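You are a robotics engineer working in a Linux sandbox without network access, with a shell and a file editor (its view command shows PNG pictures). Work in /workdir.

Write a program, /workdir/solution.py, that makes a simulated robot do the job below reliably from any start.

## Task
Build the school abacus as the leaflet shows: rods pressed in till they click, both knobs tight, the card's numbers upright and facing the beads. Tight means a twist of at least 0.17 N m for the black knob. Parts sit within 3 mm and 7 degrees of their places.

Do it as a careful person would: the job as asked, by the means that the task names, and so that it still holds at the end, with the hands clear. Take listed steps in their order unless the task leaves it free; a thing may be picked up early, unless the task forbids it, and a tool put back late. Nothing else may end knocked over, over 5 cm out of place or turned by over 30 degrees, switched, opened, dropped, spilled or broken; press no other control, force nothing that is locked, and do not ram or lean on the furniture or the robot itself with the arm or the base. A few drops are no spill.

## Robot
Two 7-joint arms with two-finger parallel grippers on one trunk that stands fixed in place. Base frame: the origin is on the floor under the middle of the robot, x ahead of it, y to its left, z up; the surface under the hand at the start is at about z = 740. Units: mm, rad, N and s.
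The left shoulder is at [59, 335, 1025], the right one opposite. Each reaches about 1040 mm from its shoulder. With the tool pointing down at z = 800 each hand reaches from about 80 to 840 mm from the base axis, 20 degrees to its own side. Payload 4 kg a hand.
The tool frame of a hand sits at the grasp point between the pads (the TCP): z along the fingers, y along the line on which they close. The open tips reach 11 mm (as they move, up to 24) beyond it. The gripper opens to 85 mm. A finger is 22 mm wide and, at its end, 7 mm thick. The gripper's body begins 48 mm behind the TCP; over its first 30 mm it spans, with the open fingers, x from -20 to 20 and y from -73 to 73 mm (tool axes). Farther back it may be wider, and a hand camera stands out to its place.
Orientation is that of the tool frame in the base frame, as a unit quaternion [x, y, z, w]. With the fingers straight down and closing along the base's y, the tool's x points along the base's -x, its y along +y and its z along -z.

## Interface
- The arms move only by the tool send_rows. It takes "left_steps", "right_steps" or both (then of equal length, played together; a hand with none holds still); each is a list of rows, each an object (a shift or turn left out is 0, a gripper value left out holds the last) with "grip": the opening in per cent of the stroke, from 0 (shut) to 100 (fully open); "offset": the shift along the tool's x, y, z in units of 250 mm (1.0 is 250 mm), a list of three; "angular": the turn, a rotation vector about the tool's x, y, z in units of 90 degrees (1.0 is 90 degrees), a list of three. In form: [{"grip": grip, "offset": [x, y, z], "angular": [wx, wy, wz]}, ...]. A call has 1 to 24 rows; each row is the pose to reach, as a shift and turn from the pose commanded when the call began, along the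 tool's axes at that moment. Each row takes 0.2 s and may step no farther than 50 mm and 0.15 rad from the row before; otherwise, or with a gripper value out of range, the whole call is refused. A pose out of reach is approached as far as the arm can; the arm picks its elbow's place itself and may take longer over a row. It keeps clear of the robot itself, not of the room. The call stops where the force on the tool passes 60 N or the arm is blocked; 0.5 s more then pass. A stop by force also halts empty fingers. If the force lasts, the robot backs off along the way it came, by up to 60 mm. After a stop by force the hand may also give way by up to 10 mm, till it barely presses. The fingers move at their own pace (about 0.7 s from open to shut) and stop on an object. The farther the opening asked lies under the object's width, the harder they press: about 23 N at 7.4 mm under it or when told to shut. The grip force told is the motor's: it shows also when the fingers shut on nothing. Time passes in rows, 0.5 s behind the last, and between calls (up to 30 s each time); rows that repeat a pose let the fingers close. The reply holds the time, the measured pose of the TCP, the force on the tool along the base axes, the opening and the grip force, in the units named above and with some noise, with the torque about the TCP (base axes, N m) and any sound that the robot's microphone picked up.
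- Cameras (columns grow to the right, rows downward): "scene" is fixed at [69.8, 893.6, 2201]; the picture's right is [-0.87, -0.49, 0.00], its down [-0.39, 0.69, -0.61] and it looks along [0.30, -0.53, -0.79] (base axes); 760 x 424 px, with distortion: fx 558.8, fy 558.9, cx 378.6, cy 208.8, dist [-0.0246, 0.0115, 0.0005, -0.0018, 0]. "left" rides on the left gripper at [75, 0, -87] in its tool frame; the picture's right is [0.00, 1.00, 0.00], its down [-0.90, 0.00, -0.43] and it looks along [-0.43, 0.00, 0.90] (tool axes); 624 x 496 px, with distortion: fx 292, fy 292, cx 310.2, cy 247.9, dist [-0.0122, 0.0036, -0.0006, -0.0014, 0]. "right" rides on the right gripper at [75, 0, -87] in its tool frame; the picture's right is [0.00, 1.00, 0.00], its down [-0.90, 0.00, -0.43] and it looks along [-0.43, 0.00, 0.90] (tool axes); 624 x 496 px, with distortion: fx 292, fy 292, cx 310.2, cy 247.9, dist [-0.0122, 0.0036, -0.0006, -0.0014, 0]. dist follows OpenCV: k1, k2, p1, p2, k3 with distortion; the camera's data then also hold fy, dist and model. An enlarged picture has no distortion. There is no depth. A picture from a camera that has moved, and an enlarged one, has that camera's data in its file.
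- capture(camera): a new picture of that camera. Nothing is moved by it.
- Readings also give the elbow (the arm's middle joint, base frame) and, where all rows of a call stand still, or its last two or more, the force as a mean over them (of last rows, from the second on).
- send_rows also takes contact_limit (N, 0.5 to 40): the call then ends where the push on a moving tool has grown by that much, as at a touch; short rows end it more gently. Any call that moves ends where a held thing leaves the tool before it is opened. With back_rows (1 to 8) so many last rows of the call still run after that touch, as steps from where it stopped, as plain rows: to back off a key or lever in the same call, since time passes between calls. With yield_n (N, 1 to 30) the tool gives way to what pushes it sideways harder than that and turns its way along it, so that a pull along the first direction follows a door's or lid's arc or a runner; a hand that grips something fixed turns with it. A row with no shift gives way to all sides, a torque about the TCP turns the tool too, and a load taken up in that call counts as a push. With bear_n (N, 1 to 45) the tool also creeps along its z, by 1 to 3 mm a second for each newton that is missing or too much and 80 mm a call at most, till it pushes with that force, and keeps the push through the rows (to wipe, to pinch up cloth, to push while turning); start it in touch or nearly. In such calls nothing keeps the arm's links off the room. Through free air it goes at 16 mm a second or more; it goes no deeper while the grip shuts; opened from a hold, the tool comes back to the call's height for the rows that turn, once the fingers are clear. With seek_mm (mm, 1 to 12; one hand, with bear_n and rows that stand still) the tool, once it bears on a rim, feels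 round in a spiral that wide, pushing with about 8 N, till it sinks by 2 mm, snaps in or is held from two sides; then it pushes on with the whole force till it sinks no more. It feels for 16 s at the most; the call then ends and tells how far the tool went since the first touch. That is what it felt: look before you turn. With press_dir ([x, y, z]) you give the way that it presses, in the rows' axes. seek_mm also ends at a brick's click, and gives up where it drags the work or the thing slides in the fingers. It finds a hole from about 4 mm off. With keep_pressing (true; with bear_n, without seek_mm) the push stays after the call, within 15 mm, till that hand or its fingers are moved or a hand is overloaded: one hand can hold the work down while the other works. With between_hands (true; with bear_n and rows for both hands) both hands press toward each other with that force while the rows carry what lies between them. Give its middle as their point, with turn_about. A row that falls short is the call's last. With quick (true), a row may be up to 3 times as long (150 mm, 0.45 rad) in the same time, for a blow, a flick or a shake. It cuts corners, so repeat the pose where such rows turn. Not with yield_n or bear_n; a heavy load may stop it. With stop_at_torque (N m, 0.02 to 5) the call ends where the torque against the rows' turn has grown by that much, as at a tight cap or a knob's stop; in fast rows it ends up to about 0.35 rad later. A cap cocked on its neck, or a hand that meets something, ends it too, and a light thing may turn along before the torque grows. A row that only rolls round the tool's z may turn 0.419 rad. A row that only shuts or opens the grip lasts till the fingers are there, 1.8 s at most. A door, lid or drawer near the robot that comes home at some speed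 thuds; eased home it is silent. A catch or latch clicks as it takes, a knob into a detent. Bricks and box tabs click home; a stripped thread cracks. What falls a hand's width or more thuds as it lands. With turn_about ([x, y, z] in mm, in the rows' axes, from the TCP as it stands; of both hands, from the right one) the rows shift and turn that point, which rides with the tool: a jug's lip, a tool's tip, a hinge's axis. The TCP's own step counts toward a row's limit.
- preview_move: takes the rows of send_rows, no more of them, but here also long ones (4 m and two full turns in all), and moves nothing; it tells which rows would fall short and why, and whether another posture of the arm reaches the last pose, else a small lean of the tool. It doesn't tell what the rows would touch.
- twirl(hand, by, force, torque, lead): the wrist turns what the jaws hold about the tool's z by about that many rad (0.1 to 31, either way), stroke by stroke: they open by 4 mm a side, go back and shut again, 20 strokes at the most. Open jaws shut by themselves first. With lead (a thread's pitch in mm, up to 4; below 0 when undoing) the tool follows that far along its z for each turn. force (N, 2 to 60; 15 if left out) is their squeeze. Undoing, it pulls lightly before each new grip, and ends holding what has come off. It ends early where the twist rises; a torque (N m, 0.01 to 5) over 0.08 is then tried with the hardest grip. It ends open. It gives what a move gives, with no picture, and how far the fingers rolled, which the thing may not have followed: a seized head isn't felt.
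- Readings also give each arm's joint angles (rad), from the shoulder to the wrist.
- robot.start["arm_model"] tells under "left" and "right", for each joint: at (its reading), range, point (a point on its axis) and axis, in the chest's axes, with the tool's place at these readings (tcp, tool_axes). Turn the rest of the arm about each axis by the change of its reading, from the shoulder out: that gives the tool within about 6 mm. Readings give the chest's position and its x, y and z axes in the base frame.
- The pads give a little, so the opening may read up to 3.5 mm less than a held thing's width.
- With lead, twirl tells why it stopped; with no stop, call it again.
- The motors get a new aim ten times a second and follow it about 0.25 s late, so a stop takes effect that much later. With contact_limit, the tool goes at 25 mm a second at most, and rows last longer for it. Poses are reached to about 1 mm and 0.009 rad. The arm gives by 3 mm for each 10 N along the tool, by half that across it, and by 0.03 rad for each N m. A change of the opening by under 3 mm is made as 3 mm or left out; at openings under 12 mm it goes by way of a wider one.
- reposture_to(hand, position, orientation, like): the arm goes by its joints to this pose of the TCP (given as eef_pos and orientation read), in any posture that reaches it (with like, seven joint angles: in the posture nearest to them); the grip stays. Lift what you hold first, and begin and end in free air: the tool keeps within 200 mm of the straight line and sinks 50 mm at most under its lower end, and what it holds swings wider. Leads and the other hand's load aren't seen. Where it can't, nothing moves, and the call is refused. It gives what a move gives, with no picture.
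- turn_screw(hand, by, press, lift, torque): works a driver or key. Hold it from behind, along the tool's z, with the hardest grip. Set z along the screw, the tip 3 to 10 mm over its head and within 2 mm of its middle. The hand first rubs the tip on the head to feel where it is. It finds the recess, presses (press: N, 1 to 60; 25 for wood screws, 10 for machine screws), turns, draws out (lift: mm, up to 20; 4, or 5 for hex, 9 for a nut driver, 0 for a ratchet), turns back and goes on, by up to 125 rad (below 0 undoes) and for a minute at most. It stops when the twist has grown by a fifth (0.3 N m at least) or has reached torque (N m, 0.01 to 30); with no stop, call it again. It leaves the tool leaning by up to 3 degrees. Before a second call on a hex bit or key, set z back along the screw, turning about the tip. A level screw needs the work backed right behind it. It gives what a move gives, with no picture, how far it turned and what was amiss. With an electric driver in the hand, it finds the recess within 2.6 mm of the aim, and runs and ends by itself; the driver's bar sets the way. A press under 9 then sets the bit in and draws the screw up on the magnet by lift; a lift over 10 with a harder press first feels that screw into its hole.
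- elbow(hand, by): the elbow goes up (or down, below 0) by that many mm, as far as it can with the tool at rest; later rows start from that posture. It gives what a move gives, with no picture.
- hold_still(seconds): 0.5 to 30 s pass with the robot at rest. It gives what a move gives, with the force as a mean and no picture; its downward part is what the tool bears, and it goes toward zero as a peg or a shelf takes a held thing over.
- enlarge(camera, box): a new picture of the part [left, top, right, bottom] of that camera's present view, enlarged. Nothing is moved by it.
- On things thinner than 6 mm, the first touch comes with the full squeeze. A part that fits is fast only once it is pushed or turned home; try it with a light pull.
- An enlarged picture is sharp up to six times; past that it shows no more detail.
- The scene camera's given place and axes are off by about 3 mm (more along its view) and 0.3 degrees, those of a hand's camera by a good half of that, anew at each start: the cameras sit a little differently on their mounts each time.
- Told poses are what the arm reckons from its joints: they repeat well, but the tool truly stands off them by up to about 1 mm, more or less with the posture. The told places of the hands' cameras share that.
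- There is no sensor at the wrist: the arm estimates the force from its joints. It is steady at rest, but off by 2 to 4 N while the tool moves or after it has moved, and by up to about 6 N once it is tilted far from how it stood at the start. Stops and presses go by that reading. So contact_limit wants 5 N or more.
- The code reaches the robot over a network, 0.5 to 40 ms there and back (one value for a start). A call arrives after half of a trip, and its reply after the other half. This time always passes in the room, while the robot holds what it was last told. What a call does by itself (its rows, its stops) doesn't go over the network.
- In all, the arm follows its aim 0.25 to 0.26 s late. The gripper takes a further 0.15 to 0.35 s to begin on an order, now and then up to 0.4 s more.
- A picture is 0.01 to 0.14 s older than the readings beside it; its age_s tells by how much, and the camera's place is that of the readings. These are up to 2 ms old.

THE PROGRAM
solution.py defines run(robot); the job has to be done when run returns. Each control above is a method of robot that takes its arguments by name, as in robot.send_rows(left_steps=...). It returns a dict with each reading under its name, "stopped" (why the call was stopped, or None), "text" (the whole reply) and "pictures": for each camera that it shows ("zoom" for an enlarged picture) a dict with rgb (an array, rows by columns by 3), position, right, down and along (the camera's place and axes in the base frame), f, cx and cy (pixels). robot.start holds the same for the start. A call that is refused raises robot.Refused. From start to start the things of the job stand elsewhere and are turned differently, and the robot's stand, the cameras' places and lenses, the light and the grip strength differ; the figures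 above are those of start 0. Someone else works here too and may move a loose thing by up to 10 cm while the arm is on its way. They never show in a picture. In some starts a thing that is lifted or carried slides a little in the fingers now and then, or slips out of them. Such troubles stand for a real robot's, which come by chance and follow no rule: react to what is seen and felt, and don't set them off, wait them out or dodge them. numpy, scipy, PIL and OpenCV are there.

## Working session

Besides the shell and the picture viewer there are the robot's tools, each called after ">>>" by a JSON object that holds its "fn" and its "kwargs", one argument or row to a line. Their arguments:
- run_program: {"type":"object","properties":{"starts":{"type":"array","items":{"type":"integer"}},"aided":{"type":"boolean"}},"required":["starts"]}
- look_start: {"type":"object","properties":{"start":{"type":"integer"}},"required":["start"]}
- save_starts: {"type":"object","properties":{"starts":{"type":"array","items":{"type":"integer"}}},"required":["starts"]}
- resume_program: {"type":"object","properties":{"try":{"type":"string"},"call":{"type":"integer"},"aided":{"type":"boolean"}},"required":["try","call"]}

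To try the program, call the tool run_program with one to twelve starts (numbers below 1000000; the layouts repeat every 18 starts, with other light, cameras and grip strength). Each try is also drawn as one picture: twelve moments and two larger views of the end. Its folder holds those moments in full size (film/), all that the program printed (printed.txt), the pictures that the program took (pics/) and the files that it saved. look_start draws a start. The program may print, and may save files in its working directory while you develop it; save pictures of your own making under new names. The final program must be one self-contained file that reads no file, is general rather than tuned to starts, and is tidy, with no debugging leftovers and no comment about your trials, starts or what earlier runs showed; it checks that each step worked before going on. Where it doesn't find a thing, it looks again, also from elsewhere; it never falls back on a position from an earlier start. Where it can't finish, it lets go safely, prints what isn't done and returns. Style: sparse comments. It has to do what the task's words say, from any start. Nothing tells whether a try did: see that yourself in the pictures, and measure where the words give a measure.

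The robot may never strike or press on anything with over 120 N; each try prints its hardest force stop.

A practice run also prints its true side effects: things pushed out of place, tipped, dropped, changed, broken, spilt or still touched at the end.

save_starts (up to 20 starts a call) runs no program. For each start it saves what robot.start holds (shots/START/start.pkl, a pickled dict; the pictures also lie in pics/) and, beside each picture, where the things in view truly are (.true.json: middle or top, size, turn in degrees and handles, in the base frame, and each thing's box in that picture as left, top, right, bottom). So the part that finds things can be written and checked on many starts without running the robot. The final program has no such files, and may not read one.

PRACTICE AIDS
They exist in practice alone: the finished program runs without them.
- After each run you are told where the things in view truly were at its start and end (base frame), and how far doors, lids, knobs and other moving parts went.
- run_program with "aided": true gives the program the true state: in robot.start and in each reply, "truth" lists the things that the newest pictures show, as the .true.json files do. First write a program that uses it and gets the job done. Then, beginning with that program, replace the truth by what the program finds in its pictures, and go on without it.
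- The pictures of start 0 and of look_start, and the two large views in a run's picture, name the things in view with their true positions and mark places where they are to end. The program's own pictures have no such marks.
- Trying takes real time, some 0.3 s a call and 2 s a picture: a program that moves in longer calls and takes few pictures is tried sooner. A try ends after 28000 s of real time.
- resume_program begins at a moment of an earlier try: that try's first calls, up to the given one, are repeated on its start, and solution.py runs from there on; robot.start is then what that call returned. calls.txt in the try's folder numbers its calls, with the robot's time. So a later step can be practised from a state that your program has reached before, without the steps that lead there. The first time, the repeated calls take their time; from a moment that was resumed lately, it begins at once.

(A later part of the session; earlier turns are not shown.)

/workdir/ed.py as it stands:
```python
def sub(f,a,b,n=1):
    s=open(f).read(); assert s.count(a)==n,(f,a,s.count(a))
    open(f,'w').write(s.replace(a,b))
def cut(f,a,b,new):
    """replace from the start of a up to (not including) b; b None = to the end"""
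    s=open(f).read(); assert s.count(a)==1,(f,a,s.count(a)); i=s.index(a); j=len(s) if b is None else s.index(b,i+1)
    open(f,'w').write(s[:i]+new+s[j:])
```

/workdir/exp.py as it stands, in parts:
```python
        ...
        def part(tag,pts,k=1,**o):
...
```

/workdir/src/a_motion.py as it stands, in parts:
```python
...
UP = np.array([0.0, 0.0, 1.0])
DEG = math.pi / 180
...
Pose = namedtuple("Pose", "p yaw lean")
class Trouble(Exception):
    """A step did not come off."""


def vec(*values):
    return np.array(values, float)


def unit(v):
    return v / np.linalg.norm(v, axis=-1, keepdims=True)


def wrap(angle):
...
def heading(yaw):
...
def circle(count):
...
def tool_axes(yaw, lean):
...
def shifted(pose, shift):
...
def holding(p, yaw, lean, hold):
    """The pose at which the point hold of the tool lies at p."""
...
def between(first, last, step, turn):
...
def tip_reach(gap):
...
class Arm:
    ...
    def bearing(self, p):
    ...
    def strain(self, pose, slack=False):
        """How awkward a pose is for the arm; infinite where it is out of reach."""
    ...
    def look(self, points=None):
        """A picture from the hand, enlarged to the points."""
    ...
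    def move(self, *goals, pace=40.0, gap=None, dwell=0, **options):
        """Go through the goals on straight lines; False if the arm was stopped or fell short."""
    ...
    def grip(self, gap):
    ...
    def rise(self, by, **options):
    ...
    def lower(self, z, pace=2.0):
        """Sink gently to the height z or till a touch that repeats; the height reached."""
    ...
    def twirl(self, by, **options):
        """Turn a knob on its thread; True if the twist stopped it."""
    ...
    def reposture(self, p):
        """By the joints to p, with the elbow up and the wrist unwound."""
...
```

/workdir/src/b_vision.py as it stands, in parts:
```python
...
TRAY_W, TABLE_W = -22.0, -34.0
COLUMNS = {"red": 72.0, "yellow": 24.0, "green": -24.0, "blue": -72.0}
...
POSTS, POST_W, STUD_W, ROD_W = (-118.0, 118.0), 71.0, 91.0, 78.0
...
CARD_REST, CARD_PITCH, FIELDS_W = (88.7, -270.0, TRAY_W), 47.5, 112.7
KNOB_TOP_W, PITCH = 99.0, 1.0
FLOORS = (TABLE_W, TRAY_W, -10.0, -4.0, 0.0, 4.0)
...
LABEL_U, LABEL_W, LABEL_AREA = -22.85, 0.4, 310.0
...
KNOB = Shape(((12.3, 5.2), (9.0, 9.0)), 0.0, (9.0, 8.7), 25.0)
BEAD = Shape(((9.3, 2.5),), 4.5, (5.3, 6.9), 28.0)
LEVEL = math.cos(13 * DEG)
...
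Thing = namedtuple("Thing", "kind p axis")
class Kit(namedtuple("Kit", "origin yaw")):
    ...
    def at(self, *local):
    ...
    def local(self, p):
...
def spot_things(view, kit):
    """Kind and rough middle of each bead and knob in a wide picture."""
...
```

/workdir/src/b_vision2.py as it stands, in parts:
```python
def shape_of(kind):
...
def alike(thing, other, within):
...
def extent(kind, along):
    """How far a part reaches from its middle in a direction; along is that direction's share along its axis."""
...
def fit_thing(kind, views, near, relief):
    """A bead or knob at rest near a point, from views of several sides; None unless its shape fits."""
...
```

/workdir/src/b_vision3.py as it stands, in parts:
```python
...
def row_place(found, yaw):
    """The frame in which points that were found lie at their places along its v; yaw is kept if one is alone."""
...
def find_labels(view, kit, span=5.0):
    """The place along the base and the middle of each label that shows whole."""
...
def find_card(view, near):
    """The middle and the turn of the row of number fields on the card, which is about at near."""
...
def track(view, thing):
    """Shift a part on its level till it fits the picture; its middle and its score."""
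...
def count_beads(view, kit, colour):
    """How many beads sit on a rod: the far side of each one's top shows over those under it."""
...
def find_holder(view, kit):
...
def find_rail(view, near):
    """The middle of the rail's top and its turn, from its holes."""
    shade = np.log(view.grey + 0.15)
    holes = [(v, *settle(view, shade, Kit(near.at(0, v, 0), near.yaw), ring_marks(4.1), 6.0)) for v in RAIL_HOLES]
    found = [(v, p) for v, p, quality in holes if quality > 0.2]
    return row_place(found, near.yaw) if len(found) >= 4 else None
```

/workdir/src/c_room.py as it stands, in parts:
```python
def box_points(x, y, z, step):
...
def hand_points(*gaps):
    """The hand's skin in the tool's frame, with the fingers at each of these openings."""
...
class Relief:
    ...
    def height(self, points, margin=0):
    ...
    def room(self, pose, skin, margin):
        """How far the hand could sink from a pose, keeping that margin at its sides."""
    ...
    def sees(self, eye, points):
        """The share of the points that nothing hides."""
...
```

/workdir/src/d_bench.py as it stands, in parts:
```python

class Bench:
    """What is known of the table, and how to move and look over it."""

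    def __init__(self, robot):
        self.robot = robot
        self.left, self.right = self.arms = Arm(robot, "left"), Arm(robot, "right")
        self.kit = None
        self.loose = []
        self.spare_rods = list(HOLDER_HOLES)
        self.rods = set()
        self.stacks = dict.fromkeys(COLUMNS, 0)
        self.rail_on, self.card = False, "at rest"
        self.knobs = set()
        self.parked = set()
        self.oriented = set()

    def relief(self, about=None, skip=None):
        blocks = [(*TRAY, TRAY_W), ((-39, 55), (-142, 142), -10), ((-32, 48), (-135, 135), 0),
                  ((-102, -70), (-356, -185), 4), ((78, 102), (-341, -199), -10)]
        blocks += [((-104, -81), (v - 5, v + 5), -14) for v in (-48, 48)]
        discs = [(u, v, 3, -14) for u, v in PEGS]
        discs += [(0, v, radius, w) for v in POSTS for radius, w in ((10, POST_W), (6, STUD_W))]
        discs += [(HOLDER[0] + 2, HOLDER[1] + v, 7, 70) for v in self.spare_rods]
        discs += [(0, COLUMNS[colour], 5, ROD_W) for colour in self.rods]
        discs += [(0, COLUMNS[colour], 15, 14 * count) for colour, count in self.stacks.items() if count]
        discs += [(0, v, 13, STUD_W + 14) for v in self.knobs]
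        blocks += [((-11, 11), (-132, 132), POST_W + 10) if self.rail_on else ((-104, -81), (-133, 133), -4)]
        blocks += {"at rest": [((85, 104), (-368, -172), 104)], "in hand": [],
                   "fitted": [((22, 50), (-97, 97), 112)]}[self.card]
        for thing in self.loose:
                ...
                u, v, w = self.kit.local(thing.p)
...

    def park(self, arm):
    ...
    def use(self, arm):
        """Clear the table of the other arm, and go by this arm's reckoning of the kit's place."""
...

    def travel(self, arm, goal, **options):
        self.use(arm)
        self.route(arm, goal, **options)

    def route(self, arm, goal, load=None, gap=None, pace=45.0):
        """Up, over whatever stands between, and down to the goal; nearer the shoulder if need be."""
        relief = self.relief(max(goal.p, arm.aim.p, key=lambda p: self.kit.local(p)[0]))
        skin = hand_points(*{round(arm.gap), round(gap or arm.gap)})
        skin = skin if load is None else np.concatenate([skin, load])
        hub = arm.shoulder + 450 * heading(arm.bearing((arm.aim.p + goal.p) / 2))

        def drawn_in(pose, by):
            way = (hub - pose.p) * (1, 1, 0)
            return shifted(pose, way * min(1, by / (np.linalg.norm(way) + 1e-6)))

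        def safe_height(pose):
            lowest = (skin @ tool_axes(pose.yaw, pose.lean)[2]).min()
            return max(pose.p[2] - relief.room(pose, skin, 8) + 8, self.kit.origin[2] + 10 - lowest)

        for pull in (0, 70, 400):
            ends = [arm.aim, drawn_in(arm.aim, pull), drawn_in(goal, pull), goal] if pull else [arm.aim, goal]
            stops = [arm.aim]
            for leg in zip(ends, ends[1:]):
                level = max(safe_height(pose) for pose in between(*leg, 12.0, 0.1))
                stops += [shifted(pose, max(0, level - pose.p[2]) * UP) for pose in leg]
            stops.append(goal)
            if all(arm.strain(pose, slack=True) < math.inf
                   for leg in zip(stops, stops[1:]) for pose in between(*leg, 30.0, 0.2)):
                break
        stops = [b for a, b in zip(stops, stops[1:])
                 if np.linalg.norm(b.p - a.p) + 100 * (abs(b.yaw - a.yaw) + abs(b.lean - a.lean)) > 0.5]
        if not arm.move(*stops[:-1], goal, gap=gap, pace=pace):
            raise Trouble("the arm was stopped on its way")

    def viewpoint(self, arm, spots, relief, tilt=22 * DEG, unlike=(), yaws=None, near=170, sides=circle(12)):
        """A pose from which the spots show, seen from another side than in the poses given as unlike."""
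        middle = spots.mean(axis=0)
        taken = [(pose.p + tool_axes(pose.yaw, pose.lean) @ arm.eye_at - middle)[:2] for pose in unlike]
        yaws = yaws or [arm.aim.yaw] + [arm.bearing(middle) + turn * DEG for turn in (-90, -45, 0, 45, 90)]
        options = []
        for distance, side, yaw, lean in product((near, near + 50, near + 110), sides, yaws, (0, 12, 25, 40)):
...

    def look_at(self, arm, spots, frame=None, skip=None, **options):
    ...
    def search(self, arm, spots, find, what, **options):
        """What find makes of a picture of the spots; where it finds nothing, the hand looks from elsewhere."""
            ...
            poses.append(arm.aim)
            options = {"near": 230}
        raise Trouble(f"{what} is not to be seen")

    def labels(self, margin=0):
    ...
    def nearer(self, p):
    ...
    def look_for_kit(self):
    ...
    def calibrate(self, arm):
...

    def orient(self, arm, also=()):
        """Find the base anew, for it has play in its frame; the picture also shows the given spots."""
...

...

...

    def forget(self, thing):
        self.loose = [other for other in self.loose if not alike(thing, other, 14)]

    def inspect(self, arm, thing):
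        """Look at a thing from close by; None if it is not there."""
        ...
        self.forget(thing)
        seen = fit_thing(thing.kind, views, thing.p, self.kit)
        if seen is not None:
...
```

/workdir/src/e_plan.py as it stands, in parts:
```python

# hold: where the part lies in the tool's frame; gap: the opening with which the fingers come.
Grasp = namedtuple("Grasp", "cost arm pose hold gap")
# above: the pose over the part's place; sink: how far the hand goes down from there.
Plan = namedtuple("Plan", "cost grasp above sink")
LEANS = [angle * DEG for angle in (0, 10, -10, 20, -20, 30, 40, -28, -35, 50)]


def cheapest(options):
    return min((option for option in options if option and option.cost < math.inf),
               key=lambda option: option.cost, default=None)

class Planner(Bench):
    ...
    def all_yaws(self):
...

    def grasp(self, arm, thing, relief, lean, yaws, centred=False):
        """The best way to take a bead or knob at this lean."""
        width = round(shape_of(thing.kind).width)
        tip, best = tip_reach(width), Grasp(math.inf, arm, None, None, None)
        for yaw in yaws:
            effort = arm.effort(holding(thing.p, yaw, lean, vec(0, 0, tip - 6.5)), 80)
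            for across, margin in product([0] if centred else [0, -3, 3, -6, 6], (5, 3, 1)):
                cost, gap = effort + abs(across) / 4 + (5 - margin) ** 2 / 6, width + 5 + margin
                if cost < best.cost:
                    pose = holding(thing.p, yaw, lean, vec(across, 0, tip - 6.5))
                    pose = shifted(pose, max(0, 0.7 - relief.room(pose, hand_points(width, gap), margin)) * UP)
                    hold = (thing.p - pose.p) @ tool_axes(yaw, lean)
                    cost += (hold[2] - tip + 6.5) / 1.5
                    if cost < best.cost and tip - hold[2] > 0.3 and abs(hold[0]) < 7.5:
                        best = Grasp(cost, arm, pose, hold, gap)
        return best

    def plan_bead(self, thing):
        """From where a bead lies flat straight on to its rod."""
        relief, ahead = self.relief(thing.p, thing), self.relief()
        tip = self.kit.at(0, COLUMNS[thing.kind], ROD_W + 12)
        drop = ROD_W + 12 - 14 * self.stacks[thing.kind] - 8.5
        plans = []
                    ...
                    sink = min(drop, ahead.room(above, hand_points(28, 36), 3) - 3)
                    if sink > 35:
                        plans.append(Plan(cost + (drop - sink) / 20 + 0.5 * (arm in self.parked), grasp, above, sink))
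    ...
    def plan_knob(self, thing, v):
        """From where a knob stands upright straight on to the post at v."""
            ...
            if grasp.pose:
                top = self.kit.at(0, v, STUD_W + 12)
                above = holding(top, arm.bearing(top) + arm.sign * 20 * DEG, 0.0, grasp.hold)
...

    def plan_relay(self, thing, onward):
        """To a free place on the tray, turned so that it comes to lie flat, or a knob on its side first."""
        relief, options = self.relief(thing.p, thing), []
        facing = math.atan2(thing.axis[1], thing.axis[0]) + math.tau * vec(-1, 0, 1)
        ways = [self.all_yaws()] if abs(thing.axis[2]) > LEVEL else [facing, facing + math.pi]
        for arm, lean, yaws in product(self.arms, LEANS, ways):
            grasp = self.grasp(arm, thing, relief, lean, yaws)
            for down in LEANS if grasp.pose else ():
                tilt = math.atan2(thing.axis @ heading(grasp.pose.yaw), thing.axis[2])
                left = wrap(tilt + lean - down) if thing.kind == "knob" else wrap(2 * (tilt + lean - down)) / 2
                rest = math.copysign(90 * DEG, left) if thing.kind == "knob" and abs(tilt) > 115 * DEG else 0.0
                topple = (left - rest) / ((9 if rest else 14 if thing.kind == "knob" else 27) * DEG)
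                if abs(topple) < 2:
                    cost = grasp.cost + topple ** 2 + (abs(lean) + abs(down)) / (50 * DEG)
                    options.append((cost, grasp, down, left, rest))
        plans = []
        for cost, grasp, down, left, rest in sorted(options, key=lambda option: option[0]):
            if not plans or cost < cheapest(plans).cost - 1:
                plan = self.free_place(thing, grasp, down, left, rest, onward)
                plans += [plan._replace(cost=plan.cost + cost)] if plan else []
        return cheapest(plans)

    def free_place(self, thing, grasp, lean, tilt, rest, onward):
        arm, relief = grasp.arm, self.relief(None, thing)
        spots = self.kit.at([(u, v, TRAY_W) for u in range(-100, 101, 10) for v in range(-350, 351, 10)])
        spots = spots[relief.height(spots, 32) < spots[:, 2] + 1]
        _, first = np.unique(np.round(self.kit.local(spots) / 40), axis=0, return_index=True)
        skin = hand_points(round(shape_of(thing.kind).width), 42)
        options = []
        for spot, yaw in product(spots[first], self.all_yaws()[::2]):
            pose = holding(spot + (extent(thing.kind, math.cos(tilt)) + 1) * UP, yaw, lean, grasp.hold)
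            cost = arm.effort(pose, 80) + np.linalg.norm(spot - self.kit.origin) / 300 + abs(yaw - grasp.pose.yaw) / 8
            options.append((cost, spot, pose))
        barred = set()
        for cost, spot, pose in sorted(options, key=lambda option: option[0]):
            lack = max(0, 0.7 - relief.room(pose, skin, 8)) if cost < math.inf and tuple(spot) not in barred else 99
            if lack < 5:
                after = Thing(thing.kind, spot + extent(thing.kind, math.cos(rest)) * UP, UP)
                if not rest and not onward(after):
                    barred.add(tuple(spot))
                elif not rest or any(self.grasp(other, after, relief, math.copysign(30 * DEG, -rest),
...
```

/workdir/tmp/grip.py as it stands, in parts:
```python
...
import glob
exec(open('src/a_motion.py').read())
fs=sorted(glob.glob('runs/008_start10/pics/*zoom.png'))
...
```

```bash
cd /workdir && python3 - <<'E'
from ed import *
f='src/d_bench.py'
sub(f,'''        self.loose = []
''','''        self.loose, self.surveyed = [], False
''')
sub(f,'''        self.rail_on, self.card = False, "at rest"
''','''        self.rail, self.card = "at rest", "at rest"
''')
sub(f,'''        blocks += [((-11, 11), (-132, 132), POST_W + 10) if self.rail_on else ((-104, -81), (-133, 133), -4)]
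''','''        blocks += {"at rest": [((-104, -81), (-133, 133), -4)], "in hand": [],
                   "fitted": [((-11, 11), (-132, 132), RAIL_W)]}[self.rail]
''')
sub(f,'''[((85, 104), (-368, -172), 104)]''','''[((74, 104), (-368, -172), 104)]''')
cut(f,'    def travel(','    def viewpoint','''    def travel(self, arm, goal, **options):
        self.use(arm)
        self.route(arm, goal, **options)

    def route(self, arm, goal, load=None, gap=None, pace=45.0):
        if arm.joints[5] < 0:
            self.untangle(arm)
        if arm.move(*self.way(arm, goal, load, gap), gap=gap, pace=pace):
            return
        if arm.fell_short:
            self.untangle(arm)
            if arm.move(*self.way(arm, goal, load, gap), gap=gap, pace=pace):
                return
        arm.shunned += [goal] * arm.fell_short
        raise Trouble("the arm was stopped on its way")

    def untangle(self, arm):
        """Free an arm whose wrist has tipped over or run to its end."""
        hub = arm.shoulder + 430 * heading(arm.bearing(arm.p))
        hub[2] = self.kit.origin[2] + 280
        arm.rise(np.clip(self.kit.origin[2] + 160 - arm.p[2], 0, None))
        arm.move(arm.aim._replace(p=hub))
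        arm.reposture(hub)
        self.oriented.discard(arm)

    def way(self, arm, goal, load, gap):
        """Up, over whatever stands between, and down to the goal; nearer the shoulder if need be."""
        relief = self.relief(max(goal.p, arm.aim.p, key=lambda p: self.kit.local(p)[0]))
        skin = hand_points(*{round(arm.gap), round(gap or arm.gap)})
        skin = skin if load is None else np.concatenate([skin, load])
        hub = arm.shoulder + 450 * heading(arm.bearing((arm.aim.p + goal.p) / 2))

        def drawn_in(pose, by):
            way = (hub - pose.p) * (1, 1, 0)
            return shifted(pose, way * min(1, by / (np.linalg.norm(way) + 1e-6)))

        def safe_height(pose):
            lowest = (skin @ tool_axes(pose.yaw, pose.lean)[2]).min()
            return max(pose.p[2] - relief.room(pose, skin, 8) + 8, self.kit.origin[2] + 10 - lowest)

        for pull in (0, 70, 400):
            ends = [arm.aim, drawn_in(arm.aim, pull), drawn_in(goal, pull), goal] if pull else [arm.aim, goal]
            stops = [arm.aim]
            for leg in zip(ends, ends[1:]):
                level = max(safe_height(pose) for pose in between(*leg, 12.0, 0.1))
                stops += [shifted(pose, max(0, level - pose.p[2]) * UP) for pose in leg]
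            stops.append(goal)
            if all(arm.strain(pose, slack=True) < math.inf
                   for leg in zip(stops, stops[1:]) for pose in between(*leg, 30.0, 0.2)):
                break
        stops = [b for a, b in zip(stops, stops[1:])
                 if np.linalg.norm(b.p - a.p) + 100 * (abs(b.yaw - a.yaw) + abs(b.lean - a.lean)) > 0.5]
        return stops[:-1] + [goal]

''')
sub(f,'''            options = {"near": 230}
''','''            options = {**options, "near": 230}
''')
cut(f,'    def orient(','    def forget(','''    def orient(self, arm):
        """Find the base anew, for it has play in its frame."""
        def find(view):
            found = find_labels(view, self.kit)
            return row_place(found, self.kit.yaw) if len(found) >= 3 else None

        self.use(arm)
        row = self.search(arm, self.labels(), find, "the base", frame=self.labels(8), near=190, tilt=18 * DEG)
        self.kit = arm.kit = Kit(row.at(-LABEL_U, 0, -LABEL_W), row.yaw)
        self.oriented.add(arm)

    def survey(self, u, v):
        """Note the loose things that show from high over that place."""
        eye = self.kit.at(u, v, 350)
        arm = self.nearer(eye)
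        pose = holding(eye, self.kit.yaw, 25 * DEG, arm.eye_at)
        while arm.strain(pose) == math.inf and pose.p[0] > 300:
            pose = shifted(pose, -20 * heading(arm.bearing(pose.p)))
        self.travel(arm, pose)
        view, relief = arm.look(), self.relief()
        for thing in spot_things(view, self.kit):
            if self.is_loose(thing, view.eye, relief) and not any(alike(thing, other, 22) for other in self.loose):
                self.loose.append(thing)

    def is_loose(self, thing, eye, relief):
        """False for labels, threaded beads, the card's print and the like."""
        if thing.kind == "knob":
            return bool(relief.sees(eye, thing.p[None] + 30 * UP))
        v = COLUMNS[thing.kind]
        fixed = [(LABEL_U, v + side, 0) for side in (-8, 8)] + [(0, v, 14 * k + 7) for k in range(self.stacks[thing.kind])]
        return np.linalg.norm(np.cross(self.kit.at(fixed) - eye, unit(thing.p - eye)), axis=1).min() > 14

    def survey_table(self):
        if not self.surveyed:
            self.loose = []
            for u, v in NEAR_SURVEY:
                self.survey(u, v)
            self.surveyed = True

    def known(self, kind):
        """The loose things of a kind; where none is known, the table is searched anew."""
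        self.survey_table()
        for place in NEAR_SURVEY + WIDE_SURVEY:
            if not any(thing.kind == kind for thing in self.loose):
                self.survey(*place)
        things = [thing for thing in self.loose if thing.kind == kind]
        if not things:
            raise Trouble(f"no {kind} part is to be seen")
        return things

''')
sub(f,'''fit_thing(thing.kind, views, thing.p, self.kit)''','''fit_thing(thing.kind, views, thing.p, self.relief(thing.p))''')
sub(f,'''

class Bench:''','''

NEAR_SURVEY = [(-160, 200), (60, 200), (60, -200), (-160, -200)]
WIDE_SURVEY = [(-60, -380), (150, -300), (120, 0), (-200, 0), (150, 300), (-60, 400)]


class Bench:''')
sub('src/b_vision.py','''KNOB_TOP_W, PITCH = 99.0, 1.0''','''RAIL_W, KNOB_W, PITCH = 81.0, 99.0, 1.0''')

f='src/e_plan.py'
sub(f,'''# hold: where the part lies in the tool's frame; gap: the opening with which the fingers come.
Grasp = namedtuple("Grasp", "cost arm pose hold gap")''','''# hold: where the part lies in the tool's frame; gap: the opening with which the fingers come.
Grasp = namedtuple("Grasp", "cost arm pose hold gap width")''')
sub(f,'''LEANS = [angle * DEG for angle in (0, 10, -10, 20, -20, 30, 40, -28, -35, 50)]
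''','''LEANS = [angle * DEG for angle in (0, 10, -10, 20, -20, 30, 40, -28, -35, 50)]
# The tilts (degrees) at which a part rests, from how far off it falls there, and what work is then left.
RESTS = {KNOB: ((0, 28, 0), (90, 18, 7), (180, 28, 14)), BEAD: ((0, 54, 0), (90, 8, 7), (180, 54, 0))}
# How far a long part may slide down in the fingers before it leaves them.
SLIDE = 40.0
''')
cut(f,'    def grasp(','    def plan_bead','''    def grasp(self, arm, thing, relief, lean, yaws, centred=False):
        """The best way to take a bead or knob at this lean, by its rim or by its faces."""
        best = Grasp(math.inf, arm, None, None, None, None)
        for yaw in yaws:
            skew = abs(thing.axis @ heading(yaw + 90 * DEG))
            if 0.45 < skew < 0.95:
                continue
            width = round(2 * extent(thing.kind, skew))
            tip = tip_reach(width)
            effort = arm.effort(holding(thing.p, yaw, lean, vec(0, 0, tip - 6.5)), 80) + 4 * min(skew, 1 - skew)
            for across, margin in product([0] if centred else [0, -3, 3, -6, 6], (5, 3, 1)):
                cost, gap = effort + abs(across) / 4 + (5 - margin) ** 2 / 6, width + 5 + margin
                if cost < best.cost:
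                    pose = holding(thing.p, yaw, lean, vec(across, 0, tip - 6.5))
                    pose = shifted(pose, max(0, 0.7 - relief.room(pose, hand_points(width, gap), margin)) * UP)
                    hold = (thing.p - pose.p) @ tool_axes(yaw, lean)
                    cost += (hold[2] - tip + 6.5) / 1.5
                    if cost < best.cost and tip - hold[2] > 0.3 and abs(hold[0]) < 7.5:
                        best = Grasp(cost, arm, pose, hold, gap, width)
        return best

''')
cut(f,'    def plan_relay(',None,'''    def plan_relay(self, thing, onward):
        """To a free place on the tray, turned so that it lies flat there, or at least nearer to that."""
        relief, options = self.relief(thing.p, thing), []
        near = (vec(0, 12, -12, 24, -24, 36, -36)[:, None] * DEG + math.tau * vec(-1, 0, 1)).ravel()
        ways = [self.all_yaws()] if abs(thing.axis[2]) > LEVEL else [
            wrap(math.atan2(thing.axis[1], thing.axis[0]) + quarter * 90 * DEG) + near for quarter in range(4)]
        for arm, lean, yaws in product(self.arms, LEANS, ways):
            grasp = self.grasp(arm, thing, relief, lean, yaws)
            for down, (rest, basin, work) in product(LEANS if grasp.pose else (), RESTS[shape_of(thing.kind)]):
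                axis = tool_axes(0, down) @ (thing.axis @ tool_axes(grasp.pose.yaw, lean))
                topple = (math.acos(np.clip(axis[2], -1, 1)) / DEG - rest) / basin
                if abs(topple) < 1:
                    cost = grasp.cost + 4 * topple ** 2 + work + (abs(lean) + abs(down)) / (50 * DEG)
                    options.append((cost, grasp, down, axis, rest if work else 0))
        plans = []
        for cost, *option in sorted(options, key=lambda option: option[0])[:40]:
            if not plans or cost < cheapest(plans).cost - 1:
                plan = self.free_place(thing, *option, onward)
                plans += [plan._replace(cost=plan.cost + cost)] if plan else []
        return cheapest(plans)

    def free_place(self, thing, grasp, lean, axis, rest, onward):
        """Where to let go of a held thing at this lean, at which it has that axis while the hand faces along x."""
        arm, relief = grasp.arm, self.relief(None, thing)
        spots = self.kit.at([(u, v, TRAY_W) for u in range(-100, 101, 10) for v in range(-350, 351, 10)])
        spots = spots[relief.height(spots, 32) < spots[:, 2] + 1]
        _, first = np.unique(np.round(self.kit.local(spots) / 40), axis=0, return_index=True)
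        skin = hand_points(grasp.width, 42)
        options = []
        for spot, yaw in product(spots[first], self.all_yaws()[::2]):
            pose = holding(spot + (extent(thing.kind, axis[2]) + 1) * UP, yaw, lean, grasp.hold)
            cost = arm.effort(pose, 80) + np.linalg.norm(spot - self.kit.origin) / 300 + abs(yaw - grasp.pose.yaw) / 8
            options.append((cost, spot, pose))
        barred = set()
        for cost, spot, pose in sorted(options, key=lambda option: option[0]):
            lack = max(0, 0.7 - relief.room(pose, skin, 8)) if cost < math.inf and tuple(spot) not in barred else 99
            if lack < 5:
                facing = wrap(pose.yaw + math.atan2(axis[1], axis[0]))
                after = Thing(thing.kind, spot + extent(thing.kind, math.cos(rest * DEG)) * UP,
                              heading(facing) if rest == 90 else UP)
                if rest != 90 and not onward(after):
                    barred.add(tuple(spot))
                elif rest != 90 or any(self.grasp(other, after, relief, 30 * DEG, facing + vec(-math.pi, math.pi)).cost < 4
                                       for other in self.arms):
                    return Plan(cost + lack / 3, grasp, shifted(pose, (lack + 20) * UP), 20)
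        return None

    def plan_carry(self, source, seat, depth, gap, width, turns=False):
        """For a part that is gripped across the kit's u at source, and goes down to seat; turns: it is round."""
        relief, hold, plans = self.relief(), vec(0, 0, depth), []
        for arm, side, lean in product(self.arms, (90 * DEG, -90 * DEG), LEANS[:7]):
            pose = holding(source.origin, source.yaw + side, lean, hold)
            cost = arm.effort(pose, 30 + SLIDE) + abs(lean) / (15 * DEG) + 8 * (relief.room(pose, hand_points(gap), 3) < 0)
            grasp = Grasp(cost, arm, pose, hold, gap, width)
            for yaw in self.all_yaws() if turns else [seat.yaw + side]:
                seated = holding(seat.origin, yaw, lean, hold)
                cost = grasp.cost + arm.effort(seated, 30 + SLIDE) + abs(yaw - pose.yaw) / 8
                if cost < math.inf and relief.room(seated, hand_points(width + 11), 2) > 2:
                    plans.append(Plan(cost, grasp, seated, 0))
        if not plans:
            raise Trouble("neither arm reaches it")
        return cheapest(plans)

    def plan_touch(self, p):
        """To come down on a point with the shut fingers."""
        hold = vec(0, 3.5, tip_reach(0))
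        poses = [(arm, holding(p, arm.bearing(p) - arm.sign * 30 * DEG, lean, hold))
                 for arm in self.arms for lean in (0, 10 * DEG)]
        return cheapest(Plan(arm.effort(pose, 20) + 10 * pose.lean + 0.5 * (arm in self.parked),
                             Grasp(0, arm, pose, hold, 0, 0), pose, 0) for arm, pose in poses)
''')
E
grep -n "above" src/e_plan.py | head -20
```

```text
5:# above: the pose over the part's place; sink: how far the hand goes down from there.
6:Plan = namedtuple("Plan", "cost grasp above sink")
57:                above = holding(tip, yaw, lean, grasp.hold)
58:                cost = grasp.cost + arm.effort(above, 15) + abs(lean) / (20 * DEG) + abs(yaw - grasp.pose.yaw) / 8
60:                    sink = min(drop, ahead.room(above, hand_points(28, 36), 3) - 3)
62:                        plans.append(Plan(cost + (drop - sink) / 20 + 0.5 * (arm in self.parked), grasp, above, sink))
72:                above = holding(top, arm.bearing(top) + arm.sign * 20 * DEG, 0.0, grasp.hold)
73:                plans.append(Plan(grasp.cost + 2 * arm.effort(above, 10), grasp, above, None))
```

```bash
cd /workdir && python3 - <<'E'
from ed import *
f='src/e_plan.py'
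sub(f,'''# above: the pose over the part's place; sink: how far the hand goes down from there.''','''# above: the pose at which the part meets the rim of its seat; sink: how far the hand goes down from there.''')
sub(f,'''COLUMNS[thing.kind], ROD_W + 12)
        drop = ROD_W + 12 - 14''','''COLUMNS[thing.kind], ROD_W + 7)
        drop = ROD_W + 7 - 14''')
sub(f,'arm.effort(above, 15)','arm.effort(above, 20)')
sub(f,'if sink > 35:','if sink > 30:')
sub(f,'STUD_W + 12)','STUD_W + 9)')
sub(f,'''2 * arm.effort(above, 10), grasp, above, None))''','''2 * arm.effort(above, 13), grasp, above, 3.5))''')
cut(f,'    def plan_carry(','    def plan_touch','''    def plan_carry(self, source, rim, sink, depth, gap, width, turns=False):
        """For a part that is gripped across the kit's u at source, and set in from rim; turns: it is round."""
        relief, hold, plans = self.relief(), vec(0, 0, depth), []
        for arm, side, lean in product(self.arms, (90 * DEG, -90 * DEG), LEANS[:7]):
            pose = holding(source.origin, source.yaw + side, lean, hold)
            cramped = relief.room(pose, hand_points(gap), 3) < 0
            grasp = Grasp(arm.effort(pose, 30 + SLIDE) + abs(lean) / (15 * DEG) + 8 * cramped, arm, pose, hold, gap, width)
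            for yaw in self.all_yaws() if turns else [rim.yaw + side]:
                above = holding(rim.origin, yaw, lean, hold)
                cost = grasp.cost + arm.effort(above, 15 + SLIDE) + abs(yaw - pose.yaw) / 8
                if cost < math.inf and relief.room(above, hand_points(width + 11), 2) > sink + 2:
                    plans.append(Plan(cost, grasp, above, sink))
        if not plans:
            raise Trouble("neither arm reaches it")
        return cheapest(plans)

''')
E
cat > src/f_job.py <<'E'


# load: points on the part, in the tool's frame; home: where it came from, and socket: how deep it stood in there.
Held = namedtuple("Held", "grasp load home socket")


def spiral(pitch, reach, stretch=1.0):
    """Offsets on a honeycomb, the nearest first; stretch favours the first axis."""
    points = pitch * np.array([(a + b / 2, b * 0.866) for a in range(-9, 10) for b in range(-9, 10)])
    far = np.linalg.norm(points / (stretch, 1), axis=1)
    return points[np.argsort(far, kind="stable")][:np.count_nonzero(far <= reach)]


def grips(arm, width):
    return max(0.7, width - 4.5) < arm.gap < width + 1.5


class Hands(Planner):
    """Taking, carrying and setting in."""

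    def __init__(self, robot):
        super().__init__(robot)
        self.held = None

    def attempt(self, what, step, *args):
        for _ in range(6):
            try:
                return step(*args)
            except (Trouble, self.robot.Refused) as trouble:
                print(f"{what}: {trouble}")
                self.put_back()
                self.oriented.clear()
                self.surveyed = False
        raise Trouble(f"{what} did not come off")

    def ready(self, plan_of):
        """Have the arm that is to do the work find the base."""
        arm = plan_of().grasp.arm
        self.use(arm)
        if arm not in self.oriented:
            self.orient(arm)
        return arm

    def take(self, grasp, outline, lift, socket=0.0):
        """Grip a part from the pose over it and lift it; outline: points on the part."""
        arm = grasp.arm
        if not arm.move(grasp.pose, pace=6, contact_limit=6) and arm.lower(grasp.pose.p[2]) > grasp.pose.p[2] + 2.5:
            arm.shunned.append(grasp.pose)
            arm.rise(lift)
            raise Trouble("something is in the fingers' way")
        arm.grip(0)
        if not grips(arm, grasp.width):
            arm.shunned += [grasp.pose] * (arm.gap > 0.7)
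            arm.grip(grasp.gap)
            arm.rise(lift)
            raise Missed("the grip missed")
        self.held = Held(grasp, (outline - arm.aim.p) @ arm.aim_axes, arm.aim, socket)
        arm.rise(lift, pace=10)
        self.check_grip()

    def check_grip(self):
        grasp = self.held.grasp
        if grasp.arm.gap < 0.7:
            raise Dropped("the part has slipped out of the fingers")

    def carry(self, goal, slide=0.0):
        """To slide over the goal, leaving that much room under the part on the way."""
        arm, load = self.held.grasp.arm, self.held.load
        load = np.concatenate([load, load - slide * arm.aim_axes[2]])
        self.travel(arm, shifted(goal, slide * UP), load=load, pace=35.0)
        self.check_grip()

    def feel_in(self, rim, depth, offsets):
        """Lower the held part into its seat; where it lands on the rim, lift it and try next to that place."""
        arm = self.held.grasp.arm
        start, axes, enough = arm.aim, tool_axes(arm.aim.yaw, 0.0)[:, :2], max(depth - 3, depth / 2)
        arm.heard = ""

        def sinks_in(offset):
            arm.move(start._replace(p=start.p + axes @ offset + (arm.aim.p[2] - start.p[2]) * UP))
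            level = arm.lower(rim - depth - 3)
            self.check_grip()
            return level < rim - enough or "snap" in arm.heard

        if sinks_in(offsets[0]):
            return
        # The part may have slid in the fingers, so the rim's height is felt for beside the seat.
        first = arm.p[2]
        arm.rise(depth + 3)
        if sinks_in((0, 6)):
            return
        rim = arm.p[2]
        for offset in offsets[0 if first < rim - enough else 1:]:
            arm.rise(3 + max(0, rim - arm.p[2]))
            if sinks_in(offset):
                return
        raise Trouble("the part does not go in")

    def set_in(self, plan, offsets, slide=0.0, gap=None):
        """Carry the held part to its seat and leave it there; False if it fell from the fingers before that."""
        try:
            self.carry(shifted(plan.above, 12 * UP), slide)
            self.feel_in(plan.above.p[2], plan.sink, offsets)
        except Dropped as trouble:
            print(trouble)
            self.release(plan.grasp.gap)
            self.surveyed = False
            return False
        self.release(plan.grasp.width + 11)
        return True

    def release(self, gap):
        arm, self.held = self.held.grasp.arm, None
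        arm.grip(gap)

    def put_back(self):
        """Return what the hand still holds to where it came from, or else set it down where the hand is."""
        if self.held is None:
            return
        grasp, _, home, socket = self.held
        try:
            self.check_grip()
            self.carry(shifted(home, (socket + 15) * UP), SLIDE if socket else 0.0)
            if socket:
                self.feel_in(home.p[2] + socket, socket, spiral(1.5, 5.0))
            else:
                grasp.arm.lower(home.p[2])
        except (Trouble, self.robot.Refused):
            if grasp.arm.gap > 0.7:
                grasp.arm.lower(home.p[2] - socket)
        self.release(grasp.gap)
        grasp.arm.rise(30)

    def feel_height(self, p):
        """How far over the point p the shut fingers come down on something."""
        arm = self.ready(lambda: self.plan_touch(p))
        touch = self.plan_touch(p)
        self.travel(touch.grasp.arm, shifted(touch.above, 22 * UP), gap=0)
        arm = touch.grasp.arm
        arm.lower(touch.above.p[2] + 7)
        height = arm.lower(touch.above.p[2] - 6, pace=1.2) - touch.above.p[2]
        arm.rise(20)
        return height

    def pick(self, thing, grasp):
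        """Take a bead or knob, if it still lies where it was seen."""
        arm = grasp.arm
        self.travel(arm, shifted(grasp.pose, 35 * UP), gap=grasp.gap)
        seen, score = track(arm.look(thing.p + 26 * circle(8)), thing)
        if score < 0.15 or np.linalg.norm(seen - thing.p) > 4:
            raise Trouble("the part is no longer where it was")
        self.take(grasp, thing.p + box_points(*[(-14, 14)] * 3, 7), 25)
        self.forget(thing)

    def fetch(self, kind, direct):
        """Take up a bead or knob so that it can go straight to its place; the plan for that."""
        def outlook(thing):
            floor = min(self.relief(thing.p, thing).height(thing.p), self.kit.origin[2] + TRAY_W)
            plan = direct(Thing(kind, vec(*thing.p[:2], floor + extent(kind, 1.0)), UP))
            return (plan.cost, plan.grasp.arm, thing) if plan else (50, self.nearer(thing.p), thing)

        thing = None
        for _ in range(10):
            _, arm, thing = min(map(outlook, [thing] if thing else self.known(kind)), key=lambda option: option[0])
            thing = self.inspect(arm, thing)
            if thing is None:
                continue
            neighbours = [other for other in self.loose[:-1] if np.linalg.norm(other.p - thing.p) < 65]
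            plan = direct(thing) if thing.axis[2] > LEVEL else None
            if plan is None:
                neighbours = [other if other.axis is not None else self.inspect(arm, other) for other in neighbours]
                plan = direct(thing) if thing.axis[2] > LEVEL else None
            if plan is not None:
                self.ready(lambda: plan)
                plan = direct(thing) or plan
                self.pick(thing, plan.grasp)
                return plan
            thing = self.relay(thing, direct) or self.clear_away(neighbours)
        raise Trouble("no such part could be taken")

    def clear_away(self, things):
        if not any(thing and self.relay(thing, lambda after: True) for thing in things):
            raise Trouble("there is no room to take the part")

    def relay(self, thing, onward):
        """Lay a thing down at a better place; None if there is no way to."""
        plan = self.plan_relay(thing, onward)
        if plan is None:
            return None
        arm = plan.grasp.arm
        self.pick(thing, plan.grasp)
        self.carry(plan.above)
        arm.lower(plan.above.p[2] - plan.sink, pace=4)
        self.check_grip()
        self.loose.append(Thing(thing.kind, arm.p + arm.axes @ plan.grasp.hold, None))
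        self.release(42)
        arm.rise(25, pace=10)
        return self.loose[-1]


class Job(Hands):
    """The steps of the leaflet."""

    def __init__(self, robot):
        super().__init__(robot)
        self.holder = None
        self.clicked = set()
        self.twirling = None

    def set_up(self):
        self.look_for_kit()
        for arm in self.arms:
            self.calibrate(arm)
        self.survey_table()

    def stand_rod(self, colour):
        if colour in self.rods:
            return
        if not self.spare_rods:
            raise Trouble("no rod is left in the holder")
        hole = self.spare_rods[-1]

        def plan_of():
            holder = self.holder or Kit(self.kit.at(HOLDER), self.kit.yaw)
            return self.plan_carry(Kit(holder.at(0.7, hole, 32), holder.yaw),
                                   Kit(self.kit.at(0, COLUMNS[colour], 58), self.kit.yaw), 13, 0, 24, 6, turns=True)

        arm = self.ready(plan_of)
        if self.holder is None:
            spots = self.kit.at(box_points((-22, 22), (-92, 92), (1, 2), 200) + HOLDER)
            self.holder = self.search(arm, spots, lambda view: find_holder(view, self.kit), "the rods' holder",
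                                      near=220, tilt=2 * DEG)
        plan = plan_of()
        arm = plan.grasp.arm
        self.travel(arm, shifted(plan.grasp.pose, 65 * UP), gap=plan.grasp.gap)
        try:
            self.take(plan.grasp, self.holder.at(box_points((-4, 4), (hole - 4, hole + 4), (-26, 66), 8)), 34, 26)
        except Missed:
            self.spare_rods.remove(hole)
            raise
        if not self.set_in(plan, spiral(1.1, 2.3, 1.5), SLIDE) and not self.feels_rod(plan):
            raise Trouble("the rod is not in its hole")
        self.spare_rods.remove(hole)
        self.rods.add(colour)
        if "snap" in arm.heard:
            self.clicked.add(colour)
        arm.rise(65)
        self.oriented.clear()

    def feels_rod(self, plan):
        """Whether a rod stands in the hole for which it was meant."""
        arm = plan.grasp.arm
        self.travel(arm, shifted(plan.above, 50 * UP), gap=plan.grasp.gap)
        arm.lower(plan.above.p[2] + 10, pace=4)
        arm.grip(0)
        there = grips(arm, plan.grasp.width)
        arm.grip(plan.grasp.gap)
        return there

    def press_rod(self, colour):
        if colour in self.clicked:
            return
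        self.ready(lambda: self.plan_touch(self.kit.at(0, COLUMNS[colour], ROD_W)))
        _, grasp, touch, _ = self.plan_touch(self.kit.at(0, COLUMNS[colour], ROD_W))
        arm, above = grasp.arm, shifted(touch, 7 * UP)
        self.travel(arm, above, gap=0)
        arm.heard = ""
        for force in (20, 40):
            arm.move(shifted(touch, -(4 + 0.75 * force) * UP), pace=2.5, contact_limit=force)
            arm.move(above)
            if "snap" in arm.heard:
                self.clicked.add(colour)
                return
        raise Trouble("the rod has not clicked")

    def count(self, colour, arm):
        spots = self.kit.at([(0, COLUMNS[colour], 14 * k) for k in range(1, BEADS[colour] + 1)])
        frame = np.concatenate([spot + 22 * circle(8) for spot in spots])
        sides = [heading(self.kit.yaw + turn * DEG) for turn in (0, 30, -30, 180, 150, 210)]
        view = self.look_at(arm, spots + 20 * unit(spots[0] - self.kit.at(-50, COLUMNS[colour], -90)), frame,
                            near=160, tilt=36 * DEG, sides=sides)
        self.stacks[colour] = count_beads(view, self.kit, colour)

    def thread_bead(self, colour, count):
        if not self.surveyed:
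            self.count(colour, self.nearer(self.kit.at(0, COLUMNS[colour], 0)))
        if self.stacks[colour] >= count:
            return
        plan = self.fetch(colour, self.plan_bead)
        arm = plan.grasp.arm
        self.carry(shifted(plan.above, 13 * UP))
        self.feel_in(plan.above.p[2], 14, spiral(2.0, 3.0, 1.5))
        arm.lower(plan.above.p[2] - plan.sink, pace=4)
        self.release(36)
        self.stacks[colour] += 1
        arm.move(shifted(plan.above, 10 * UP), pace=25)
        self.count(colour, arm)
        if self.stacks[colour] < count:
            raise Trouble("the bead is not on its rod")

    def fit_rail(self):
        if self.rail != "fitted":
            self.set_rail_on()
        height = self.feel_height(self.kit.at(0, 0, RAIL_W))
        if height < -4:
            self.rail = "at rest"
        if abs(height) > 2.5:
            raise Trouble("the rail does not lie on its posts")

    def set_rail_on(self):
        def plan_of():
            return self.plan_carry(Kit(rail.at(0, 0, -5), rail.yaw),
                                   Kit(self.kit.at(0, 0, STUD_W + 5), self.kit.yaw), 20, 14, 40, 22)

        rail = Kit(self.kit.at(RAIL_REST), self.kit.yaw)
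        self.oriented.clear()
        arm = self.ready(plan_of)
        spots = rail.at(box_points((-16, 16), (-134, 134), (1, 2), 300))
        rail = self.search(arm, spots, lambda view: find_rail(view, rail), "the rail", near=200, tilt=8 * DEG)
        plan = plan_of()
        self.travel(plan.grasp.arm, shifted(plan.grasp.pose, 30 * UP), gap=plan.grasp.gap)
        self.take(plan.grasp, rail.at(box_points((-11, 11), (-132, 132), (-10, 0), 8)), 20)
        self.set_in(plan, spiral(1.5, 3.0, 1.3), 15)
        self.rail = "fitted"
        plan.grasp.arm.rise(30)

    def screw_knob(self, v):
        if v not in self.knobs:
            self.oriented.clear()
            plan = self.fetch("knob", lambda thing: self.plan_knob(thing, v))
            self.carry(shifted(plan.above, 12 * UP))
            # The stud enters so little that the rim's height always has to be felt.
            self.feel_in(plan.above.p[2] - 4, plan.sink, spiral(1.2, 2.6, 1.3))
            self.twirling, self.held = plan._replace(above=plan.grasp.arm.aim), None
            self.knobs.add(v)
        self.tighten(self.twirling)
        height = self.feel_height(self.kit.at(0, v, KNOB_W))
        if height < -4:
            self.knobs.remove(v)
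        if abs(height) > 2.5:
            raise Trouble("the knob is not down on the rail")

    def tighten(self, plan):
        arm, pose = plan.grasp.arm, plan.above
        if np.linalg.norm(arm.aim.p - pose.p) > 1:
            self.travel(arm, shifted(pose, 30 * UP), gap=40)
            arm.move(pose, pace=4, contact_limit=6)
            arm.twirl(-6)
        for _ in range(7):
            tight = arm.twirl(31, force=15, torque=0.27)
            if tight or arm.gap < 20:
                break
            arm.move(Pose(vec(*pose.p[:2], max(arm.aim.p[2], pose.p[2] - 7)), arm.aim.yaw, 0.0))
        there = arm.gap > 20
        arm.rise(30, gap=45)
        if there and not tight:
            raise Trouble("the knob does not come tight")

    def look_at_card(self, arm, foot):
        """The middle of the card's row of numbers; foot is about the middle of its lower edge."""
        near = Kit(foot + FIELDS_W * UP, self.kit.yaw)
        spots = near.at(box_points((-18, -16), (-100, 100), (-18, 18), 300))
        return self.search(arm, spots, lambda view: find_card(view, near), "the card", near=170, tilt=25 * DEG,
                           sides=[-heading(near.yaw)]).origin

    def plan_card(self, fields):
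        source = Kit(vec(*fields[:2], self.kit.origin[2] + TRAY_W + 100), self.kit.yaw)
        return self.plan_carry(source, Kit(self.kit.at(SLOT_U, 0, 100), self.kit.yaw), -SLOT_W, 0, 26, 3)

    def insert_card(self):
        if self.card != "fitted":
            self.set_card_in()
        plan = self.plan_card(self.kit.at(CARD_REST))
        for _ in range(5):
            self.steady_card(plan)
            u, v, w = self.kit.local(self.look_at_card(plan.grasp.arm, self.kit.at(SLOT_U, 0, SLOT_W)))
            if abs(v) > 3 or abs(w - FIELDS_W - SLOT_W) > 3:
                raise Trouble("the card is not down in its slot")
            if abs(u + 1.5 - SLOT_U) < 4:
                break

    def set_card_in(self):
        self.oriented.clear()
        arm = self.ready(lambda: self.plan_card(self.kit.at(CARD_REST)))
        u, v, _ = self.kit.local(self.look_at_card(arm, self.kit.at(CARD_REST)))
        # The card leans in its stand, and comes upright in the grip.
        middle = self.kit.at((u + 1.5 + CARD_REST[0]) / 2, v, TRAY_W)
        plan = self.plan_card(middle)
        self.travel(plan.grasp.arm, shifted(plan.grasp.pose, 60 * UP), gap=plan.grasp.gap)
        self.take(plan.grasp, Kit(middle, self.kit.yaw).at(box_points((-3, 3), (-95, 95), (0, 125), 8)), 24, 16)
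        self.card = "in hand"
        try:
            self.set_in(plan, spiral(1.2, 3.0), SLIDE)
            self.card = "fitted"
        finally:
            self.card = "at rest" if self.card == "in hand" else self.card

    def steady_card(self, plan):
        """The card has play in its slot: bring it upright between the fingers without gripping it."""
        arm, pose = plan.grasp.arm, shifted(plan.above, 14 * UP)
        if np.linalg.norm((arm.p - pose.p)[:2]) > 5:
            self.travel(arm, shifted(pose, 35 * UP), gap=38)
        arm.move(pose, pace=8)
        arm.grip(5.5)
        arm.rise(0, dwell=6)
        arm.rise(30, pace=4)


def run(robot):
    job = Job(robot)
    steps = [("finding the kit", job.set_up)]
    steps += [(f"standing the {colour} column's rod", job.stand_rod, colour) for colour in COLUMNS]
    steps += [(f"pressing in the {colour} column's rod", job.press_rod, colour) for colour in reversed(COLUMNS)]
    steps += [(f"threading {colour} bead {k + 1}", job.thread_bead, colour, k + 1)
              for colour, count in BEADS.items() for k in range(count)]
    steps += [("fitting the top rail", job.fit_rail)]
    steps += [(f"tightening the {side} knob", job.screw_knob, v) for side, v in zip(("right", "left"), POSTS)]
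    steps += [("standing the card in its slot", job.insert_card)]
    try:
        while steps:
            job.attempt(*steps[0])
            steps.pop(0)
    except (Trouble, robot.Refused):
        print("Not done: " + "; ".join(step[0] for step in steps))
    for arm in job.arms if job.kit else ():
        try:
            job.park(arm)
        except (Trouble, robot.Refused):
            print(f"The {arm.side} hand is not back at rest")
E
python3 - <<'E'
from ed import *
sub('src/a_motion.py','''    """A step did not come off."""
''','''    """A step did not come off."""


class Missed(Trouble):
    """The fingers did not find the part."""


class Dropped(Trouble):
    """The part has left the fingers."""
''')
sub('src/d_bench.py','''        arm.shunned += [goal] * arm.fell_short
''','''        if load is not None and arm.gap < 0.7 or "left the tool" in arm.reply["text"]:
            raise Dropped("the part has slipped out of the fingers")
        arm.shunned += [goal] * arm.fell_short
''')
E
```

```text
(no output)
```

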